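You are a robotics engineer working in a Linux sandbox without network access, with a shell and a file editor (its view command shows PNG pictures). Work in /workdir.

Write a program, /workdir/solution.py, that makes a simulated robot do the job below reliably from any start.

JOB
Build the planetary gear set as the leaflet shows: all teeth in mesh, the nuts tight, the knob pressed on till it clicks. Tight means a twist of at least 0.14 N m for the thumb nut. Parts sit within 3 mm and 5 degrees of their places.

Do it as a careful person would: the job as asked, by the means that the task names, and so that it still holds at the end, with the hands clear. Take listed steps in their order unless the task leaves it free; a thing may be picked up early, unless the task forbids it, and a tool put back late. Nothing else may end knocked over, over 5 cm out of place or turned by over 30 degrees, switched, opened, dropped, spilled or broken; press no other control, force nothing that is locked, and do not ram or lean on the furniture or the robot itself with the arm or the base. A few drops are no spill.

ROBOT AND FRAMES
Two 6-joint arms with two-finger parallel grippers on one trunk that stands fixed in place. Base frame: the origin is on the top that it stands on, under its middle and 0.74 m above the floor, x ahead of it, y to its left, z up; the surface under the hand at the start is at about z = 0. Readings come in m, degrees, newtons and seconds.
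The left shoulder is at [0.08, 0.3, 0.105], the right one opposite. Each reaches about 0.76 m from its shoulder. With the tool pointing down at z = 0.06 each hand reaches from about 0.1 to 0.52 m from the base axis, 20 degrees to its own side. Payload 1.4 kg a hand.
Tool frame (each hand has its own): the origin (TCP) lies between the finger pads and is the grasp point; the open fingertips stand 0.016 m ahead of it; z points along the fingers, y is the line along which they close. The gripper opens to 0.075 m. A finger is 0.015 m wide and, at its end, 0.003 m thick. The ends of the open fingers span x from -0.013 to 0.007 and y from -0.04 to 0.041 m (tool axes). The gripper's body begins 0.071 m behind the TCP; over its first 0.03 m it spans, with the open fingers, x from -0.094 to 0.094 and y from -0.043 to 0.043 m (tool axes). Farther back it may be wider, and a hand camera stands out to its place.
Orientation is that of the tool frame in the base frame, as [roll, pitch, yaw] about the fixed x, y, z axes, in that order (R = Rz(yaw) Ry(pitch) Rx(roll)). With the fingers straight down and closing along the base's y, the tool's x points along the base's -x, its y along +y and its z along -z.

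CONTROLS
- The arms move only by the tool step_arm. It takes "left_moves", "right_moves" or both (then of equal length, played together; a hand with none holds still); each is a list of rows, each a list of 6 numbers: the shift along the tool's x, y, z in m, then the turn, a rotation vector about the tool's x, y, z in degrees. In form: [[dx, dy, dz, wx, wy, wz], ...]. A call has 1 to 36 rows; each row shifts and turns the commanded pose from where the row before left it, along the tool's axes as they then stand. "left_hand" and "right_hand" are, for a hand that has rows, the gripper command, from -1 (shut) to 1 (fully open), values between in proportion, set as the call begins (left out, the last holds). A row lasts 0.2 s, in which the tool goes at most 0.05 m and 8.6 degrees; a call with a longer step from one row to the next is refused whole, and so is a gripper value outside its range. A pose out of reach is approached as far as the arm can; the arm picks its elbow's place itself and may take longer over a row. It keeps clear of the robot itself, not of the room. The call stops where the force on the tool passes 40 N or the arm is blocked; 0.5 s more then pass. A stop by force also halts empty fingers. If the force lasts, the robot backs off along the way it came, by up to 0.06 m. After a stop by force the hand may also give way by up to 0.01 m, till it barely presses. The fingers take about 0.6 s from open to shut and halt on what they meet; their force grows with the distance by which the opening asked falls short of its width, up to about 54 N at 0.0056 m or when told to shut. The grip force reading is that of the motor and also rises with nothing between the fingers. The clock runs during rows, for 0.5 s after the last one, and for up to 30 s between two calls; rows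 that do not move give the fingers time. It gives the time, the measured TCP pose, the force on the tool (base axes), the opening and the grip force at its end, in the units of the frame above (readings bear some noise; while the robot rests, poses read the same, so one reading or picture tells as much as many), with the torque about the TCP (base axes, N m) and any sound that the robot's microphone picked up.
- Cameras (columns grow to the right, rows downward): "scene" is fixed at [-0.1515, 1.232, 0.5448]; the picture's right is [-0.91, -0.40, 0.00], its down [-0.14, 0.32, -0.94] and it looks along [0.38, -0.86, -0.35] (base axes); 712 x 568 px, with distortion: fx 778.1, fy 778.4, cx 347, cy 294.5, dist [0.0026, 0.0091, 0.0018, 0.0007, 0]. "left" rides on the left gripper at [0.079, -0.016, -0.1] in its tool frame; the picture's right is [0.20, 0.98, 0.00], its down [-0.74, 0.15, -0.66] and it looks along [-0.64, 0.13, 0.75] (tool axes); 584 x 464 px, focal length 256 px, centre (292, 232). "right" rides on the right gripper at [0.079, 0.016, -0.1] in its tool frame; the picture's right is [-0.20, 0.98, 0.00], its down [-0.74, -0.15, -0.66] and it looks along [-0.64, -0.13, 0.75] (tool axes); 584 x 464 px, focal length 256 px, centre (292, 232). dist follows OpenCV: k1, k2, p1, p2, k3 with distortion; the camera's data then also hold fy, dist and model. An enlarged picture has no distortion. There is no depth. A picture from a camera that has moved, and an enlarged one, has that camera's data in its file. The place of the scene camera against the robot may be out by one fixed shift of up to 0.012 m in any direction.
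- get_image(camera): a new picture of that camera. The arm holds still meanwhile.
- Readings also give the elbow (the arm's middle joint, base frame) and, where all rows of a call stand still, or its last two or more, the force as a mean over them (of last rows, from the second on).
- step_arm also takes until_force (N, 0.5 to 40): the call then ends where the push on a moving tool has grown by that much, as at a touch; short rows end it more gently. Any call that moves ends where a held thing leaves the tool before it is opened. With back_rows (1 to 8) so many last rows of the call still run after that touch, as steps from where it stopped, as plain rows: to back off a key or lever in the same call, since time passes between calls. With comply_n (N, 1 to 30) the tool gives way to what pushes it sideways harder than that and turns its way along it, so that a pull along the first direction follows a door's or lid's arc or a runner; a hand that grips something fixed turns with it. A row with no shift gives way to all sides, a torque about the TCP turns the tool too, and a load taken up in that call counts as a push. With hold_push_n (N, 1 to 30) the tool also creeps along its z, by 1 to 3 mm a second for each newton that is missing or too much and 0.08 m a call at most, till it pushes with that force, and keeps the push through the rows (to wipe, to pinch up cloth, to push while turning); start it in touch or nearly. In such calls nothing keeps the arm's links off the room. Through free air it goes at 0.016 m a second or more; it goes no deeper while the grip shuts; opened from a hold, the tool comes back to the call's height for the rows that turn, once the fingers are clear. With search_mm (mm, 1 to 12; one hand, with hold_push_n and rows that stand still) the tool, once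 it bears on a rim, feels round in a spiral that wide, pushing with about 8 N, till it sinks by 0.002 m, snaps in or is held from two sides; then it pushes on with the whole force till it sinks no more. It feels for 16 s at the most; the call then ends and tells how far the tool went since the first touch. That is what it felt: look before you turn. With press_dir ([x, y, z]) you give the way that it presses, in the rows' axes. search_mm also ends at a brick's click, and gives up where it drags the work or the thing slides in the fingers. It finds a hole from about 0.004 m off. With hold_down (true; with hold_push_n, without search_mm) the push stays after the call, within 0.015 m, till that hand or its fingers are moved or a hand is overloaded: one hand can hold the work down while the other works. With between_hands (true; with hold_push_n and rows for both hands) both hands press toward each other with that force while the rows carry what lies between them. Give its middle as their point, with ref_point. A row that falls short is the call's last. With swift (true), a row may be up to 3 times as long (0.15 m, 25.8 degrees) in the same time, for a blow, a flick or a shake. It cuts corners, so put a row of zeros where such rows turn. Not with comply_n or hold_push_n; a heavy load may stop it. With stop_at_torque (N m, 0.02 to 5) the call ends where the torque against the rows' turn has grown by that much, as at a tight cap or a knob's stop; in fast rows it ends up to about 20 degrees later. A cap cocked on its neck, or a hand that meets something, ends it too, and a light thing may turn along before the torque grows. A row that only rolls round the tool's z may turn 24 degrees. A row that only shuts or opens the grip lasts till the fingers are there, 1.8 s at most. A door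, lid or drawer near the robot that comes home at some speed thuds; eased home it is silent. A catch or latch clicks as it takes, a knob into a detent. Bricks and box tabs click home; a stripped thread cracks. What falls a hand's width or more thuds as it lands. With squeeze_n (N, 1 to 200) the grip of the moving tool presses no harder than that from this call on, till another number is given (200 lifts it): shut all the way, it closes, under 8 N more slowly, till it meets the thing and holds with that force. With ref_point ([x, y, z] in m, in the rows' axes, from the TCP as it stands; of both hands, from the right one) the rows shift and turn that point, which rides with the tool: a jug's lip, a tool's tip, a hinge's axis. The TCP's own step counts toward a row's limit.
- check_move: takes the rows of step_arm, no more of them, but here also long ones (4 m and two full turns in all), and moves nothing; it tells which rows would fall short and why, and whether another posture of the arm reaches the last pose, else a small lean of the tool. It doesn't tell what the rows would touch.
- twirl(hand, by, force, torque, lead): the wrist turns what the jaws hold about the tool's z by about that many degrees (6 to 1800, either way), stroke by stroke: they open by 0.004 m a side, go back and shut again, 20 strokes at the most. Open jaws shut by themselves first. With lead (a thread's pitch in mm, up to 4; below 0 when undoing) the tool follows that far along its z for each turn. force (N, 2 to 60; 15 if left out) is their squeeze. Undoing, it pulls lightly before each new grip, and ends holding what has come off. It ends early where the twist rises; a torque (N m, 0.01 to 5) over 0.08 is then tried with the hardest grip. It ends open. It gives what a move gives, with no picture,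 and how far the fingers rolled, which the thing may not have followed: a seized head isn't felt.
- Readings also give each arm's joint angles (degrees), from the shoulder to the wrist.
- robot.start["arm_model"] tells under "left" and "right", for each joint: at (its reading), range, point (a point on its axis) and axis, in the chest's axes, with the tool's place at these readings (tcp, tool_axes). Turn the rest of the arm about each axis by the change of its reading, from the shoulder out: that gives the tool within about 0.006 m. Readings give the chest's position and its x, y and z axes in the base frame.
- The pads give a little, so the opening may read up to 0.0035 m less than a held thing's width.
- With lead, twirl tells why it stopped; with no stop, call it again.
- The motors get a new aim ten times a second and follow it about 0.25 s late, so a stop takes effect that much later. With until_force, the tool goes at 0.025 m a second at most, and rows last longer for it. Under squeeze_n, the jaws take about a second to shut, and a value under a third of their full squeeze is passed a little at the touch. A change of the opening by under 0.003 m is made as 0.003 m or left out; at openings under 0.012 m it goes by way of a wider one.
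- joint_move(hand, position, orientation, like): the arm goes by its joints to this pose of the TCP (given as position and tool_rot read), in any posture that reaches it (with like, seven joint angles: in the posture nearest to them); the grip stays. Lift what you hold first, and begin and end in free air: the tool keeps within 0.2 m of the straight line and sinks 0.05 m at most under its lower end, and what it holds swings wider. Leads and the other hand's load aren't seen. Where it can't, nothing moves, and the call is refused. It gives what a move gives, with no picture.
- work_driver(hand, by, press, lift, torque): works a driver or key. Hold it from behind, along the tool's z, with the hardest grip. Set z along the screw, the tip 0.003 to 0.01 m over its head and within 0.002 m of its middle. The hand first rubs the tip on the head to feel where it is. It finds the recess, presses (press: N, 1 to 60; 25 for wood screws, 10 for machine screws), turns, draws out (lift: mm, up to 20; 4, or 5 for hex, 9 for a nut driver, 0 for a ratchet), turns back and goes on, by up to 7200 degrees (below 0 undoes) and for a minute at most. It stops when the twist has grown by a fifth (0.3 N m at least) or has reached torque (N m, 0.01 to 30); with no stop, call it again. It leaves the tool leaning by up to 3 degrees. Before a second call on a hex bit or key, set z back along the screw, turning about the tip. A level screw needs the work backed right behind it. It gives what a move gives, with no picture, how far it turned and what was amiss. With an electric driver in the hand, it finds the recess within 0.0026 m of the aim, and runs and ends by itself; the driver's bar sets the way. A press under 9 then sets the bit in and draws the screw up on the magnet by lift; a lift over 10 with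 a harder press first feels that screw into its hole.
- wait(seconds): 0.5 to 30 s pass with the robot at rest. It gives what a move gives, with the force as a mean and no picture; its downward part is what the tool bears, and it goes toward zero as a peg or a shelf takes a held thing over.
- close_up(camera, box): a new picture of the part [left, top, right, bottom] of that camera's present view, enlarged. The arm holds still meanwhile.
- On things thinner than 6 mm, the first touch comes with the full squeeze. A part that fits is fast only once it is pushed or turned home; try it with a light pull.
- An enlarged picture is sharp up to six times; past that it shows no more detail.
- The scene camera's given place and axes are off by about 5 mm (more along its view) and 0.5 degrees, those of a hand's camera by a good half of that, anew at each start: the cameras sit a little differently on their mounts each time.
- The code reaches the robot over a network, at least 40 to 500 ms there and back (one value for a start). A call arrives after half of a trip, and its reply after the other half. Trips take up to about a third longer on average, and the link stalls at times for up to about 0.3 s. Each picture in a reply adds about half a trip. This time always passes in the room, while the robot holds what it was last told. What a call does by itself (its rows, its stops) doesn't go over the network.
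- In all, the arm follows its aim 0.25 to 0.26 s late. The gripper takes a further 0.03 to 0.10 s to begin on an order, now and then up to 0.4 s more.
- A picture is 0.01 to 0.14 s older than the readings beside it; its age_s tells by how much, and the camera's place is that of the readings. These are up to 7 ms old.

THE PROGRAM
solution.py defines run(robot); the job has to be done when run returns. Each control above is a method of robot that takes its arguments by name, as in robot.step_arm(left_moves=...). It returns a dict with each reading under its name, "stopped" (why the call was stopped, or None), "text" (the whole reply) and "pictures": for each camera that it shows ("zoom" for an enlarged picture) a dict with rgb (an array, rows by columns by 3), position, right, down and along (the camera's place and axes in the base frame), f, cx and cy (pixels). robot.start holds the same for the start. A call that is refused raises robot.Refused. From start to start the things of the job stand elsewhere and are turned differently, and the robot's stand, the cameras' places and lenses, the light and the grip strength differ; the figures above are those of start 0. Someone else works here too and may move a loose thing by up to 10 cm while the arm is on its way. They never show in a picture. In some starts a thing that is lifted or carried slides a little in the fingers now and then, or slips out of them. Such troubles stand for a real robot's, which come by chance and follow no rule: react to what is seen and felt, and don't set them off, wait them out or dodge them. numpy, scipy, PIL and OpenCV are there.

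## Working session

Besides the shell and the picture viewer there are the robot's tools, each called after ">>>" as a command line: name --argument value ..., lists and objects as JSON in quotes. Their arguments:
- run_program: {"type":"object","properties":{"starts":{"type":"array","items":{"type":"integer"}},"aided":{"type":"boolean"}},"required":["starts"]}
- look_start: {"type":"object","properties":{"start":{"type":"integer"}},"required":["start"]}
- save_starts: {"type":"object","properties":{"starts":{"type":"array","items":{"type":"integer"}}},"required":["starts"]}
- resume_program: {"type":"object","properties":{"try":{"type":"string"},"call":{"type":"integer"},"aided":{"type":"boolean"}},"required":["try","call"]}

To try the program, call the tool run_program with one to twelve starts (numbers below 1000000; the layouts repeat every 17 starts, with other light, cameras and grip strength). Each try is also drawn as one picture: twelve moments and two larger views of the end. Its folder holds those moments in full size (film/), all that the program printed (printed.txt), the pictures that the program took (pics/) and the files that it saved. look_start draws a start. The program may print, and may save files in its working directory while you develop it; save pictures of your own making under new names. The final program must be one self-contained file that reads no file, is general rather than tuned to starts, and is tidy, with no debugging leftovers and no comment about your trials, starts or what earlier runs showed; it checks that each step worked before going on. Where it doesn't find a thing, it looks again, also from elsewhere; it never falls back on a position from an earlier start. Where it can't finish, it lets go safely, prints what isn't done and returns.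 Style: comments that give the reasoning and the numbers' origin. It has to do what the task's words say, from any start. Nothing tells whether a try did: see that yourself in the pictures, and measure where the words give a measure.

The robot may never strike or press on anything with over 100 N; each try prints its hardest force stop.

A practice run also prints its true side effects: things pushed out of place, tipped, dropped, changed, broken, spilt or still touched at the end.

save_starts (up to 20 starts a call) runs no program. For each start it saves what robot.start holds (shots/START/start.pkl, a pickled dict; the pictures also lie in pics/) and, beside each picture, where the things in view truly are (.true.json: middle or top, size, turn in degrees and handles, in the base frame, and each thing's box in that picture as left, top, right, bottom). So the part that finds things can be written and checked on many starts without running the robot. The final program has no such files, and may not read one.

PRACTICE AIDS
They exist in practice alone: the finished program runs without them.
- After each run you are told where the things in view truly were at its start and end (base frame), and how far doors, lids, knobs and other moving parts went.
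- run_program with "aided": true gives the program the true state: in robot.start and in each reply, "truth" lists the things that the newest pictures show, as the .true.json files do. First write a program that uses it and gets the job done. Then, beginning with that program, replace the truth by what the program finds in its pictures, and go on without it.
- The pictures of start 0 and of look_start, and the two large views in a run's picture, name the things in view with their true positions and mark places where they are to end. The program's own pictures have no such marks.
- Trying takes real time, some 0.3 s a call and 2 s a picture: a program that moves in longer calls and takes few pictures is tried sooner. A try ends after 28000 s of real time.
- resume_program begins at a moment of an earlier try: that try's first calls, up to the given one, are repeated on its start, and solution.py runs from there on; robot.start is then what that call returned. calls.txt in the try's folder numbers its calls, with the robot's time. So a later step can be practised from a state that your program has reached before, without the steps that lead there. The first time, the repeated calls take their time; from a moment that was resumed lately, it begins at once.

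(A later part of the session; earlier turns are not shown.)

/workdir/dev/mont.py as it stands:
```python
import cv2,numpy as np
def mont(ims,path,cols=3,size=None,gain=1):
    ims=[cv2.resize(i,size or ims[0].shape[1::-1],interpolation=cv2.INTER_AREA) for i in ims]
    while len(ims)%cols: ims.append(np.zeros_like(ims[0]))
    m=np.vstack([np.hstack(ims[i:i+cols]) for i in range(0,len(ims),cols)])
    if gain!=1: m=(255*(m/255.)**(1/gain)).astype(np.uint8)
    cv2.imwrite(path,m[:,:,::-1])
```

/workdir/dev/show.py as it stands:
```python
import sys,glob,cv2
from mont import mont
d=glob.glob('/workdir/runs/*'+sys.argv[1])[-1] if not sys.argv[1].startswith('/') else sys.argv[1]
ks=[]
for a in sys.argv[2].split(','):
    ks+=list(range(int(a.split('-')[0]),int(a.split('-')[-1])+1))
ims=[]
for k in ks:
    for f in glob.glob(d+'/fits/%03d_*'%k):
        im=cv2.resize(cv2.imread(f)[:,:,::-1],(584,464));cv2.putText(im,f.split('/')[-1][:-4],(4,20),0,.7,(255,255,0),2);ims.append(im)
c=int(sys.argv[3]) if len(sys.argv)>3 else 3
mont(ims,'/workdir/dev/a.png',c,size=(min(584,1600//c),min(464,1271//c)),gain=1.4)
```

View /workdir/dev/a.png

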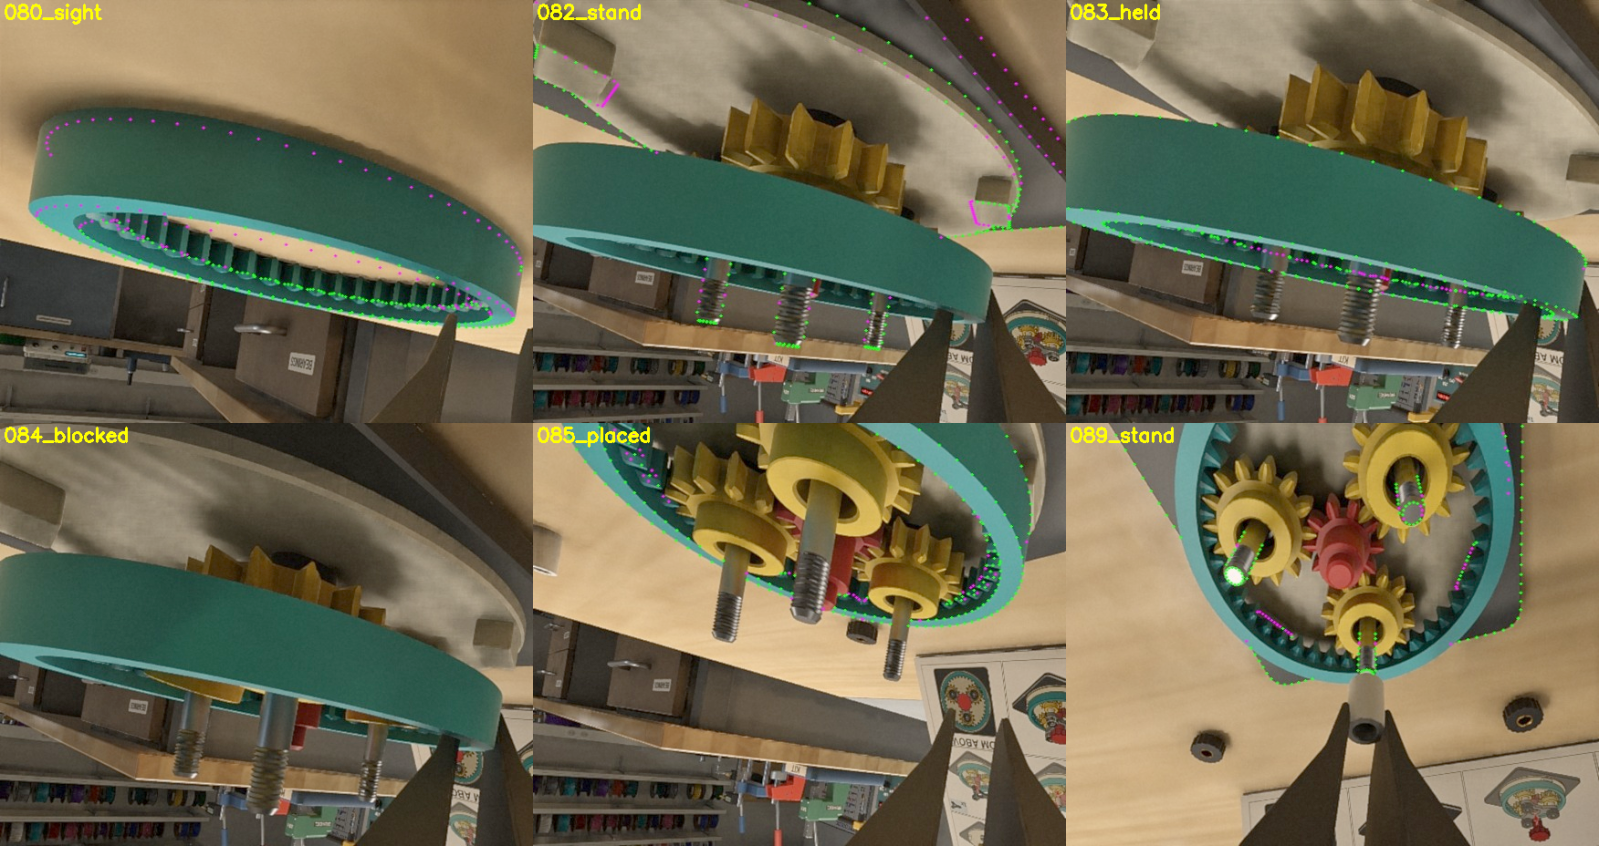

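```bash
cd /workdir/dev; wc -l src/*.py harness.py show.py; cat src/10_math.py src/20_arm.py
```

```text
   92 src/10_math.py
  144 src/20_arm.py
  250 src/30_shapes.py
  156 src/40_vision.py
  105 src/45_blobs.py
  144 src/50_bench.py
   68 src/55_calib.py
  100 src/60_world.py
  190 src/70_handle.py
   39 harness.py
   12 show.py
 1300 total
import itertools

import cv2
import numpy as np
from scipy.optimize import least_squares
from scipy.spatial import ConvexHull
from scipy.spatial.transform import Rotation

# ---------------------------------------------------------------- poses (4 x 4 matrices)

rad, norm = np.radians, np.linalg.norm
TAU = 2 * np.pi
UP = np.array([0.0, 0.0, 1.0])


def frame(rotation=np.eye(3), position=(0, 0, 0)):
    pose = np.eye(4)
    pose[:3, :3], pose[:3, 3] = rotation, position
    return pose


def shift(x, y, z):
    return frame(position=(x, y, z))


def turn(axis, angle):
    """Rotation about axis number 0, 1 or 2."""
    pose, i, j = np.eye(4), (axis + 1) % 3, (axis + 2) % 3
    pose[i, i] = pose[j, j] = np.cos(angle)
    pose[j, i] = np.sin(angle)
    pose[i, j] = -pose[j, i]
    return pose


def inv(pose):
    return frame(pose[:3, :3].T, -pose[:3, 3] @ pose[:3, :3])


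def act(pose, points):
    return np.asarray(points) @ pose[:3, :3].T + pose[:3, 3]


def to_pose(vector):
    """Pose from a shift and a rotation vector."""
    return frame(cv2.Rodrigues(np.array(vector[3:], float))[0], vector[:3])


def to_vector(pose):
    return np.r_[pose[:3, 3], Rotation.from_matrix(pose[:3, :3]).as_rotvec()]


def standing(x, y, z=0.0, yaw=0.0):
    return shift(x, y, z) @ turn(2, yaw)


def yaw_of(pose):
    return np.arctan2(pose[1, 0], pose[0, 0])


def lean_of(pose):
    """Angle between the z axis of the pose and the vertical."""
    return np.arccos(np.clip(pose[2, 2], -1, 1))


def bearing_of(vector):
    return np.arctan2(vector[1], vector[0])


def polar(radius, angle):
    return np.stack([radius * np.cos(angle), radius * np.sin(angle)], -1)


def wrap(angle, period=TAU):
    return (angle + period / 2) % period - period / 2


def between(start, end, share):
    return start @ to_pose(share * to_vector(inv(start) @ end))


def hand_pose(position, yaw, tilt=0.0):
    """Fingers down, the camera looking toward yaw; a tilt swings the fingers that way too, the pads staying upright."""
    return standing(*position, yaw) @ turn(1, np.pi - tilt)


def LOG(*words, **more):
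    pass


class Trouble(Exception):
    """A step did not work out."""


# ---------------------------------------------------------------- the arms
# Link lengths and joint ranges are those of robot.start["arm_model"]; side is +1 for left, -1 for right.

UPPER_ARM, FOREARM, WRIST_LINK, HAND = 0.264, (0.245, 0.06), 0.074, (0.1663, -0.044)
RANGES = rad([[-148, 173], [-88, 118], [2, 175], [-88, 88], [2, 178], [-118, 118]])
TIP = 0.016  # fingertips ahead of the TCP
FULL_OPENING = 0.075


def links(side, q):
    """Frames of shoulder, elbow, forearm end, wrist and tool."""
    shoulder = standing(0.06, 0.3 * side, 0.105, -side * q[0]) @ shift(0.02, 0, 0) @ turn(1, q[1])
    elbow = shoulder @ shift(0, 0, UPPER_ARM) @ turn(1, q[2] - np.pi / 2)
    end = elbow @ shift(FOREARM[0], 0, FOREARM[1]) @ turn(1, q[3])
    wrist = end @ shift(WRIST_LINK, 0, 0) @ turn(2, side * (q[4] - np.pi / 2))
    tool = wrist @ turn(0, -side * q[5]) @ shift(HAND[0], 0, HAND[1]) @ turn(1, np.pi / 2)
    return shoulder, elbow, end, wrist, tool


def forward(side, q):
    return links(side, q)[-1]


def inverse(side, tool):
    """Joint angles with the elbow up, or None beyond the stretched arm."""
    wrist = act(tool, (HAND[1], 0, -HAND[0])) - (0.06, 0.3 * side, 0.105)
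    azimuth = bearing_of(wrist)
    hand = turn(2, -azimuth) @ tool @ turn(1, -np.pi / 2)
    pitch = wrap(np.arctan2(-hand[2, 0], hand[0, 0]) - np.pi / 2) + np.pi / 2
    out, up = norm(wrist[:2]) - 0.02 - WRIST_LINK * np.cos(pitch), wrist[2] + WRIST_LINK * np.sin(pitch)
    a, b, c = UPPER_ARM, np.hypot(*FOREARM), np.hypot(out, up)
    if not a - b < c < a + b:
        return None
    q2 = np.arctan2(out, up) - np.arccos((a * a + c * c - b * b) / (2 * a * c))
    q3 = np.pi - np.arccos((a * a + b * b - c * c) / (2 * a * b)) + np.arctan2(FOREARM[1], FOREARM[0])
    return np.array([-side * azimuth, q2, q3, pitch - q2 - q3 + np.pi / 2,
                     np.pi / 2 + side * np.arcsin(np.clip(hand[1, 0], -1, 1)),
                     -side * np.arctan2(-hand[1, 2], hand[1, 1])])


def camera_frame(shot):
    axes = np.array([shot["right"], shot["down"], shot["along"]]).T
    return frame(Rotation.from_matrix(axes).as_matrix(), shot["position"])


class Arm:
    """One arm. Joint angles q are as read; poses are true ones, as far as the calibration knows them."""

    def __init__(self, robot, name):
        self.robot, self.name = robot, name
        self.side = 1 if name == "left" else -1
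        self.base = np.array([0.06, 0.3 * self.side])
        self.offset, self.skew = np.zeros(6), np.eye(4)
        self.note(robot.start)
        self.given_mount = inv(forward(self.side, self.q)) @ camera_frame(robot.start["pictures"][name])
        self.mount, self.mount_quality = self.given_mount, 0.5

    def note(self, reply):
        def reading(key):
            return reply[self.name + "_" + key]
        rotation = Rotation.from_euler("xyz", reading("tool_rot"), degrees=True).as_matrix()
        self.q = inverse(self.side, frame(rotation, reading("position")))
        if self.q is None:
            self.q = rad(np.delete(reading("joint angles"), 2))
        self.width = reading("grip_width")
        self.force = np.array(reply.get(self.name + "_mean force", reading("force")))
        self.torque = np.array(reading("wrist_torque"))
        self.reply = reply
        return reply

    def pose_at(self, q):
        return forward(self.side, q + self.offset) @ self.skew

    @property
    def pose(self):
        return self.pose_at(self.q)

    @property
    def camera(self):
        return self.pose @ self.mount

    def joints(self, pose, spare=rad(3)):
        """Joint readings that give this pose, or None if a joint would come closer to its stop than spare."""
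        q = inverse(self.side, pose @ inv(self.skew))
        if q is None:
            return None
        q = q - self.offset
        return q if np.all((q > RANGES[:, 0] + spare) & (q < RANGES[:, 1] - spare)) else None

    def step(self, rows, opening=None, **options):
        options[self.name + "_moves"] = np.array(rows, float).tolist()
        if opening is not None:
            options[self.name + "_hand"] = float(np.clip(2 * opening / FULL_OPENING - 1, -1, 1))
        return self.note(self.robot.step_arm(**options))

    def rows(self, path, stride):
        """Rows along straight joint-space legs, none longer than stride or 8 degrees."""
        rows, start = [], self.q
        for end in path:
            count = 1
            while True:
                poses = [forward(self.side, start + (end - start) * k / count) for k in range(count + 1)]
                leg = [to_vector(inv(a) @ b) for a, b in zip(poses, poses[1:])]
                excess = max(max(norm(row[:3]) / stride, norm(row[3:]) / rad(8)) for row in leg)
                if excess <= 1:
                    break
                count = max(count + 1, int(count * excess))
            rows += [np.r_[row[:3], np.degrees(row[3:])] for row in leg]
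            start = end
        return rows

    def follow(self, path, stride=0.04, rest=0, opening=None, **options):
        """Plays a path of joint angles, then rest still rows; tells why it was stopped, if it was."""
        rows = self.rows(path, stride) + [np.zeros(6)] * rest
        for first in range(0, len(rows), 36):
            stopped = self.step(rows[first:first + 36], opening, **options)["stopped"]
            if stopped:
                return stopped
        return None


    def line_to(self, pose):
        """Joint angles along the straight way from here to a pose."""
        start = self.pose
        count = 1 + int(norm(pose[:3, 3] - start[:3, 3]) / 0.015 + norm(to_vector(inv(start) @ pose)[3:]) / 0.1)
        path = [self.joints(between(start, pose, (k + 1) / count), 0) for k in range(count)]
        if any(q is None for q in path):
            raise Trouble("the %s arm can't reach" % self.name)
        return path

    def glide(self, pose, stride=0.015, rest=1, **options):
        return self.follow(self.line_to(pose), stride, rest, **options)

    def settle(self, pose, sideways=0.0004, upward=0.0007, tries=5):
        """The joints' friction leaves the hand a little off its aim: the rest is commanded until it is there."""
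        for _ in range(tries):
            miss = pose[:3, 3] - self.pose[:3, 3]
            if norm(miss[:2]) < sideways and abs(miss[2]) < upward and norm(to_vector(inv(pose) @ self.pose)[3:]) < rad(0.7):
                return
            self.glide(pose)

    def grip(self, opening, rows=3, **options):
        return self.step(np.zeros((rows, 6)), opening, **options)
```

```bash
cd /workdir/dev; cat src/30_shapes.py src/40_vision.py
```

```text
# ---------------------------------------------------------------- shapes
# Every thing is a few convex solids (for its outline, for what it hides and for collisions)
# and a set of edges (for fitting it to pictures).

FACES = 18  # planes per solid: 16 sides, top and bottom


def lifted(outline, z):
    return np.c_[outline, np.full(len(outline), z)]


def circle(radius, count=16, centre=(0, 0)):
    return centre + polar(radius, np.arange(count) * TAU / count)


def rectangle(x0, x1, y0, y1):
    return np.array([[x0, y0], [x1, y0], [x1, y1], [x0, y1]])


def spun(outline, angle):
    return np.asarray(outline) @ turn(2, angle)[:2, :2].T


def traced(corners, spacing, closed=True):
    """Points along a polyline, each with its direction: rows of six numbers."""
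    corners = np.vstack([corners, corners[:1]]) if closed else np.asarray(corners)
    legs = np.diff(corners, axis=0)
    lengths = norm(legs, axis=1)
    ends = np.cumsum(lengths)
    count = max(3, round(ends[-1] / spacing))
    along = (np.arange(count) + 0.5) * ends[-1] / count
    leg = np.searchsorted(ends, along)
    direction = legs[leg] / lengths[leg, None]
    return np.c_[corners[leg + 1] - direction * (ends[leg] - along)[:, None], direction]


class Solid:
    """The convex body between two matching outlines in space."""

    def __init__(self, bottom, top):
        self.corners = np.vstack([bottom, top])
        planes = np.unique(ConvexHull(self.corners).equations.round(6), axis=0)
        self.planes = np.resize(planes, (FACES, 4))
        spacing = max(0.006, np.ptp(self.corners, axis=0).max() / 12)
        levels = np.linspace(0, 1, 2 + int(norm(top - bottom, axis=1).max() / spacing))
        rims = [bottom + share * (top - bottom) for share in levels]
        self.points = np.vstack([traced(rim, spacing)[:, :3] for rim in rims] + (rims if len(top) == 4 else []))


def prism(outline, z0, z1):
    return Solid(lifted(outline, z0), lifted(outline, z1))


class Body:
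    """Solids put in their places: built from pairs of a list of solids and a pose."""

    def __init__(self, *groups):
        placed = [(solid, pose) for solids, pose in groups for solid in solids]
        self.corners = [act(pose, solid.corners) for solid, pose in placed]
        self.points = np.vstack([act(pose, solid.points) for solid, pose in placed])
        self.planes = np.array([solid.planes @ inv(pose) for solid, pose in placed], np.float32)
        self.low = np.array([corners.min(0) for corners in self.corners])
        self.high = np.array([corners.max(0) for corners in self.corners])

    def hides(self, points, eye):
        """Which points lie behind or inside the body. It is shrunk a little, so as not to hide its own edges."""
        normals, levels = self.planes[..., :3], self.planes[..., 3] + 0.0003
        start = normals @ points.T.astype(np.float32) + levels[..., None]
        slope = (normals @ eye.astype(np.float32) + levels)[..., None] - start
        crossing = -start / np.where(slope == 0, 1e-9, slope)
        enter = np.where(slope < 0, crossing, 0).max(1)
        leave = np.where(slope >= 0, crossing, 1).min(1)
        return (enter < leave).any(0)

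    def distance(self, points, limit):
        """Least distance of the points from the body (never overrated), up to limit."""
        least = limit
        near = (self.low < points.max(0) + limit).all(1) & (self.high > points.min(0) - limit).all(1)
        for k in np.flatnonzero(near):
            close = points[((points > self.low[k] - limit) & (points < self.high[k] + limit)).all(1)]
            if len(close):
                least = min(least, (close @ self.planes[k, :, :3].T + self.planes[k, :, 3]).max(1).min())
        return least


class Shape:
    """A kind of thing, standing on z = 0. It looks the same after a turn by period (0: after any turn)."""

    def __init__(self, name, colour, period=0.0):
        self.name, self.colour, self.period = name, colour, period
        self.solids, self.cylinders, self.lines = [], [], np.zeros((0, 6))
        self.screens = []  # what hides its own edges: finer than the solids where it has teeth

    def line(self, outline, z, closed=True):
        spacing = np.clip(np.ptp(outline, axis=0).max() / 14, 0.0012, 0.005)
        self.lines = np.vstack([self.lines, traced(lifted(outline, z), spacing, closed)])
        return self

    def rim(self, radius, z, centre=(0, 0)):
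        return self.line(circle(radius, 120, centre), z)

    def block(self, outline, z0, z1):
        self.solids.append(prism(outline, z0, z1))
        self.screens.append(self.solids[-1])
        return self

    def cylinder(self, radius, z0, z1, centre=(0, 0)):
        self.cylinders.append((np.array(centre), radius, z0, z1))
        return self.block(circle(radius, 16, centre), z0, z1)

    def barrel(self, radius, z0, z1):
        return self.cylinder(radius, z0, z1).rim(radius, z0).rim(radius, z1)

    def lobed(self, radius, depth, z0, z1):
        """A grip with a wavy outline, one wave to a period."""
        angle = np.linspace(0, TAU, 240, endpoint=False)
        outline = polar(radius + depth * np.cos(angle * TAU / self.period), angle)
        for z in (z0, z1):
            self.lines = np.vstack([self.lines, traced(lifted(outline, z), radius / 16)])
        return self.block(circle(radius, 16), z0, z1)

    def teeth(self, radii, halves):
        """One tooth to a period, of these half widths at these radii (root first), 12 mm high with roof-shaped ends."""
        side, low, high = np.c_[radii, halves], 0.0016, 0.0104
        outline = np.vstack([side, side[::-1] * (1, -1)])
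        outward = radii[-1] > radii[0]
        for angle in np.arange(0, TAU - 0.01, self.period):
            corners = spun(outline, angle)
            ways = [lifted(corners, high)]
            if outward:
                self.screens.append(prism(corners, low, high))
                ways += [lifted(corners, low)] + [[(*tip, low), (*tip, high)] for tip in corners[len(side) - 1:len(side) + 1]]
            self.lines = np.vstack([self.lines] + [traced(way, 0.0025, False) for way in ways])
        if outward:
            self.screens.append(prism(circle(radii[0]), 0, 0.012))
            self.solids.append(prism(circle(radii[-1] - 0.001), 0, 0.012))
        return self

    def edges(self, eye):
        """The fixed edges, and the flanks of the cylinders as seen from eye."""
        edges = [self.lines]
        for centre, radius, z0, z1 in self.cylinders:
            sight = eye[:2] - centre
            if norm(sight) > 1.5 * radius:
                for way in (-1, 1):
                    flank = centre + polar(radius, bearing_of(sight) + way * np.arccos(radius / norm(sight)))
                    edges.append(traced([[*flank, z0], [*flank, z1]], max(0.0012, (z1 - z0) / 14), False))
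        return np.vstack(edges)

    @property
    def height(self):
        return max(solid.corners[:, 2].max() for solid in self.solids)

    @property
    def radius(self):
        return max(norm(solid.corners[:, :2], axis=1).max() for solid in self.solids)


# The measures of the kit, in metres, were taken from close pictures of its parts.
POST_ANGLES = rad([90, 210, 330])
POSTS = polar(0.036, POST_ANGLES)
POST_TOP, PIN_TOP, DISC_TOP = 0.076, 0.0465, 0.014


def stand_shape():
    shape = Shape("stand", "cream", TAU)
    corner = 0.0675 + polar(0.0105, np.linspace(0, TAU / 4, 4))
    plate = np.vstack([spun(corner, k * TAU / 4) for k in range(4)])
    shape.block(plate, 0, 0.0097).line(plate, 0.002).line(plate, 0.0097)
    shape.block(circle(0.0719), 0.0097, DISC_TOP).rim(0.0719, 0.0097).rim(0.0719, DISC_TOP)
    shape.cylinder(0.00383, 0.024, PIN_TOP).rim(0.00296, PIN_TOP)
    for angle, post in zip(POST_ANGLES, POSTS):
        pad = spun(rectangle(-0.070, -0.0576, -0.0108, 0.0108), angle)
        shape.block(pad, DISC_TOP, 0.022).line(pad, 0.022)
        shape.cylinder(0.00383, 0.018, POST_TOP - 0.001, post).rim(0.00296, POST_TOP, post)
    return shape


def ring_shape():
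    shape = Shape("ring gear", "teal", TAU / 38).rim(0.06775, 0).rim(0.06775, 0.017).rim(0.0602, 0.017)
    for k in range(16):
        ends = (k + np.array([0, 1, 1, 0])) * TAU / 16
        shape.block(polar(np.array([0.06775, 0.06775, 0.0605, 0.0605]), ends), 0, 0.017)
    return shape.teeth((0.0602, 0.0547), (0.0042, 0.00115))


def carrier_shape():
    shape = Shape("carrier", "grey", TAU / 3).block(circle(0.019), 0, 0.008).rim(0.01125, 0.008)
    arm = np.vstack([[0.0155, -0.011], (0.036, 0) + polar(0.011, np.linspace(-TAU / 4, TAU / 4, 13)), [0.0155, 0.011]])
    hub = polar(0.019, rad(np.linspace(42, 78, 6)))
    outline = np.vstack([spun(np.vstack([arm, hub]), angle) for angle in POST_ANGLES])
    for angle, post in zip(POST_ANGLES, POSTS):
        shape.block(spun(arm, angle), 0, 0.008).rim(0.0046, 0.008, post)
    return shape.line(outline, 0).line(outline, 0.008)


STAND, RING, CARRIER = stand_shape(), ring_shape(), carrier_shape()
SHORT = Shape("short spacer", "black").barrel(0.00797, 0.0001, 0.0079).rim(0.00485, 0.008)
BEARING = Shape("bearing", "black").barrel(0.011, 0, 0.007).rim(0.00946, 0.007).rim(0.00582, 0.007).rim(0.00457, 0.007)
PLANET = (Shape("planet gear", "yellow", TAU / 14).teeth((0.0169, 0.0206, 0.0234), (0.0025, 0.00235, 0.00095))
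          .cylinder(0.01443, 0.012, 0.0215).rim(0.01443, 0.012).rim(0.0143, 0.022).rim(0.0085, 0.022).rim(0.0077, 0.021))
SUN = (Shape("sun gear", "red", TAU / 10).teeth((0.0112, 0.0145, 0.0174), (0.0022, 0.0023, 0.0009))
       .cylinder(0.009, 0.012, 0.0297).rim(0.009, 0.0297).cylinder(0.0055, 0.0297, 0.0368).rim(0.0055, 0.0368).rim(0.00435, 0.038))
LONG = Shape("long spacer", "white").barrel(0.00726, 0, 0.026).rim(0.005, 0.026).rim(0.0042, 0.0252)
LONG_TOP = Shape("long spacer", "white").block(circle(0.0075), 0.025, 0.026)
NUT = (Shape("thumb nut", "black", TAU / 18).block(circle(0.008), 0, 0.0028).lobed(0.01257, 0.00038, 0.0028, 0.01365)
       .rim(0.0055, 0.014).rim(0.0046, 0.014))
KNOB = Shape("knob", "red", TAU / 12).cylinder(0.01, 0, 0.0289).rim(0.01, 0).lobed(0.0207, 0.0014, 0.0289, 0.0414)
PARTS = (SHORT, BEARING, PLANET, SUN, RING, LONG, CARRIER, NUT, KNOB)


def finger(way):
    """A finger whose pad lies at y = 0: straight on the camera's side, flaring on the other."""
    return Solid(lifted(rectangle(-0.006, 0.0075, 0, way * 0.0025), TIP),
                 lifted(rectangle(-0.055, 0.010, 0, way * 0.021), -0.047))


def jaws_shape(width):
    """The outline of the open fingers' ends, as their camera sees it."""
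    shape = Shape("fingers", "black").block(circle(0.001), -0.2, -0.199)
    for way in (-1, 1):
        y = way * width / 2
        for ends in ([(-0.0082, y, 0.013), (-0.0303, y, -0.019)], [(-0.004, y, TIP), (0.0056, y, TIP)],
                     [(0.0076, y + way * 0.00225, 0.014), (0.0087, y + way * 0.0046, -0.004)]):
            shape.lines = np.vstack([shape.lines, traced(ends, 0.0012, False)])
    return shape


FINGERS = {way: [finger(way)] for way in (-1, 1)}
PALM = [prism(rectangle(-0.1, 0.01, -0.043, 0.043), -0.075, -0.054), prism(rectangle(-0.094, 0.02, -0.043, 0.043), -0.125, -0.07)]
CAMERA = [prism(rectangle(0.02, 0.094, -0.03, 0.03), -0.125, -0.092)]
# One box round each of upper arm, forearm, wrist motor and roll motor, in the frames that links() gives.
LINKS = [[prism(rectangle(-0.04, 0.04, -0.045, 0.045), 0, 0.3)],
         [prism(rectangle(0, 0.27, -0.04, 0.04), 0.01, 0.1)],
         [prism(rectangle(0.035, 0.112, -0.036, 0.036), -0.04, 0.103)],
         [prism(rectangle(0.03, 0.09, -0.036, 0.036), -0.036, 0.036)]]
# The arms' feet and the leaning pole between them.
TRUNK = [prism(circle(0.048, 16, (-0.005, 0.005)), 0, 0.04),
         Solid(lifted(circle(0.04, 16, (-0.005, 0.005)), 0.04), lifted(circle(0.03, 16, (-0.25, 0.005)), 0.6))]
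for foot in (-0.3, 0.3):
    TRUNK += [prism(rectangle(0.022, 0.098, foot - 0.102, foot + 0.102), 0, 0.008), prism(circle(0.05, 16, (0.06, foot)), 0, 0.14)]
# The leaflet's easel: its foot line runs along y through the origin, and its board leans back toward +x.
LEAFLET_WIDTH = 0.405
LEAFLET = [Solid(lifted(rectangle(0, 0.2, -0.215, 0.215), 0), lifted(rectangle(0.14, 0.2, -0.215, 0.215), 0.28))]


def hand_groups(tool, width):
    return [(FINGERS[way], tool @ shift(0, way * width / 2, 0)) for way in (-1, 1)] + [(PALM, tool)]


# ---------------------------------------------------------------- pictures and edge fitting

# Brightness, red against green, and yellow against blue: an edge may show in any of them.
CHANNELS = np.array([[0.3, 0.5, 0.2], [0.7, -0.7, 0], [0.35, 0.35, -0.7]], np.float32).T


class Picture:
    """A hand camera's picture. Its place follows from the joint readings, so it improves with the calibration."""

    def __init__(self, arm, shot):
        self.arm, self.rgb, self.width = arm, shot["rgb"], arm.width
        self.f, self.centre = shot["f"], np.array([shot["cx"], shot["cy"]]) - 0.5
        self.size = np.array(self.rgb.shape[1::-1])
        q = inverse(arm.side, camera_frame(shot) @ inv(arm.given_mount))
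        self.q = arm.q if q is None else q

    @property
    def tool(self):
        return self.arm.pose_at(self.q)

    @property
    def camera(self):
        return self.tool @ self.arm.mount

    def pixels(self, seen):
        """Pixels of points in the camera's frame."""
        return self.f * seen[..., :2] / np.maximum(seen[..., 2:], 1e-3) + self.centre

    def project(self, points):
        return self.pixels(act(inv(self.camera), points))

    def ground(self, pixels, z=0.0):
        """Where the rays of these pixels meet the level z."""
        camera, pixels = self.camera, np.asarray(pixels, float)
        rays = np.concatenate([(pixels - self.centre) / self.f, np.ones_like(pixels[..., :1])], -1) @ camera[:3, :3].T
        return camera[:3, 3] + rays * (z - camera[2, 3]) / np.minimum(rays[..., 2:], -1e-3)

    def contains(self, pixels, border=2):
        return ((pixels > border) & (pixels < self.size - 1 - border)).all(-1)

    def silhouette(self, body):
        mask, view = np.zeros(self.rgb.shape[:2], np.uint8), inv(self.camera)
        for corners in body.corners:
            pixels = np.clip(self.pixels(act(view, corners)), -4000, 4000)
            cv2.fillConvexPoly(mask, cv2.convexHull(np.round(pixels * 16).astype(np.int32)), 1, shift=4)
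        return mask


def photograph(arm, points=None):
    """The hand camera's view, enlarged round these points (by 6 at most, past which it gains no detail)."""
    if points is None:
        return Picture(arm, arm.robot.get_image(camera=arm.name)["pictures"][arm.name])
    whole = Picture(arm, arm.robot.start["pictures"][arm.name])
    pixels = np.clip(whole.pixels(act(inv(arm.camera), points)), 0, whole.size)
    half = whole.size / 2 * np.clip((np.ptp(pixels, axis=0) / whole.size).max(), 1 / 6, 0.99)
    middle = np.clip((pixels.min(0) + pixels.max(0)) / 2, half, whole.size - half)
    box = np.r_[middle - half, middle + half].astype(int).tolist()
    return Picture(arm, arm.robot.close_up(camera=arm.name, box=box)["pictures"]["zoom"])


def surroundings(shape, pose, margin):
    """Points that a picture has to hold in order to show the shape with this margin."""
    outline = circle(shape.radius + margin)
    return act(pose, np.vstack([lifted(outline, 0), lifted(outline, shape.height)]))


def sample(image, pixels):
    return cv2.remap(image, pixels.astype(np.float32), None, cv2.INTER_LINEAR, borderMode=cv2.BORDER_REPLICATE)


def edge_candidates(image, pixels, normals, reach):
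    """Offsets and strengths of the three strongest edges along each normal."""
    offsets = np.arange(-reach - 2, reach + 3.0)
    track = pixels[:, None] + offsets[:, None] * normals[:, None]
    sideways = (normals[:, ::-1] * [1, -1])[:, None]
    profile = sum(sample(image, track + k * sideways) for k in (-1.2, 0, 1.2)) / 3
    slope = norm(profile[:, 2:] - profile[:, :-2], axis=2) / 2
    before, here, after = slope[:, :-2], slope[:, 1:-1], slope[:, 2:]
    strength = np.where((here >= before) & (here > after), here, 0)
    place = offsets[2:-2] + 0.5 * (before - after) / np.minimum(before - 2 * here + after, -1e-6)
    best = np.argsort(-strength, 1)[:, :3]
    strength = np.take_along_axis(strength, best, 1)
    return np.where(strength > 0, np.take_along_axis(place, best, 1), 99), strength


def best_shift(image, pixels, normals, reach):
    """The shift in the picture that lays the model's edges on the most edges of like direction."""
    stride = max(1, reach // 14)
    smooth = cv2.GaussianBlur(image, (0, 0), 0.6 * stride)
    gx, gy = cv2.Sobel(smooth, -1, 1, 0), cv2.Sobel(smooth, -1, 0, 1)
    weight = 1 / ((gx * gx + gy * gy).sum(2) + (40 / stride) ** 2)
    direction = np.dstack([(gx * gx - gy * gy).sum(2) * weight, 2 * (gx * gy).sum(2) * weight])
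    steps = np.arange(-reach, reach + 1, stride)
    shifts = np.stack(np.meshgrid(steps, steps), -1).reshape(-1, 2)
    found = cv2.remap(direction, (pixels[:, None] + shifts).astype(np.float32), None, cv2.INTER_NEAREST)
    wanted = np.c_[normals[:, 0] ** 2 - normals[:, 1] ** 2, 2 * normals[:, 0] * normals[:, 1]]
    return shifts[(found * wanted[:, None]).sum(2).mean(0).argmax()]


class Fit:
    """Moves a shape from a guessed pose until its edges lie on those of a picture.

    doubt gives the guess's standard deviations along and about its own axes; search and reach (metres)
    bound the first sideways search and the edge search; cover holds whatever may hide the shape.
    quality is the share of the visible edge points that found an edge, count their number.
    """

    def __init__(self, picture, shape, guess, doubt, cover=(), search=0.0, reach=0.002):
        self.picture, self.shape = picture, shape
        self.cover = [] if cover is None else list(cover) + hand_groups(picture.tool, picture.width)
        self.seen = first = inv(picture.camera) @ guess
        self.quality = self.count = 0
        image = cv2.GaussianBlur(picture.rgb.astype(np.float32), (0, 0), 0.8) @ CHANNELS
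        scale = picture.f / max(first[2, 3], 0.05)
        if search:
            points, pixels, normals = self.visible_edges()
            if len(points) < 12:
                return
            self.seen = shift(*best_shift(image, pixels, normals, int(search * scale)) / scale, 0) @ first
        prior = np.diag(1 / np.square(doubt))
        for span in np.geomspace(np.clip(reach * scale, 4, 24), 3, 3).round().astype(int):
            points, pixels, normals = self.visible_edges()
            if len(points) < 12:
                return
            offsets, strength = edge_candidates(image, pixels, normals, span)
            trust = strength ** 2.5 / (strength ** 2 + 25) / 4
            for spread in np.geomspace(span / 2, max(span / 6, 0.8), 5):
                seen = act(self.seen, points)
                misses = offsets - ((picture.pixels(seen) - pixels) * normals).sum(1)[:, None]
                weights = trust * np.exp(-0.5 * (misses / spread) ** 2)
                weights /= weights.sum(1, keepdims=True) + 0.1
                push = picture.f / seen[:, 2:] * np.c_[normals, -(normals * seen[:, :2]).sum(1) / seen[:, 2]]
                push = push @ self.seen[:3, :3]
                slopes = np.c_[push, np.cross(points, push)] / (2 * spread)
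                self.information = (slopes.T * weights.sum(1)) @ slopes
                pull = slopes.T @ (weights * misses).sum(1) / (2 * spread) - prior @ to_vector(inv(first) @ self.seen)
                self.seen = self.seen @ to_pose(np.linalg.solve(self.information + prior, pull))
        self.points, self.support = points, weights.sum(1)
        self.quality, self.count = np.mean(self.support > 0.5), len(points)

    @property
    def pose(self):
        return self.picture.camera @ self.seen

    def visible_edges(self):
        """The edge points in view: in the shape's frame, as pixels, and their normals in the picture."""
        picture, pose = self.picture, self.pose
        edges = self.shape.edges(inv(self.seen)[:3, 3])
        edges = edges[picture.contains(picture.pixels(act(self.seen, edges[:, :3])))]
        body = Body((self.shape.screens, pose), *self.cover)
        edges = edges[~body.hides(act(pose, edges[:, :3]), picture.camera[:3, 3])]
        pixels = picture.pixels(act(self.seen, edges[:, :3]))
        along = picture.pixels(act(self.seen, edges[:, :3] + 1e-4 * edges[:, 3:])) - pixels
        return edges[:, :3], pixels, along[:, ::-1] * [1, -1] / (norm(along, axis=1)[:, None] + 1e-12)
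```

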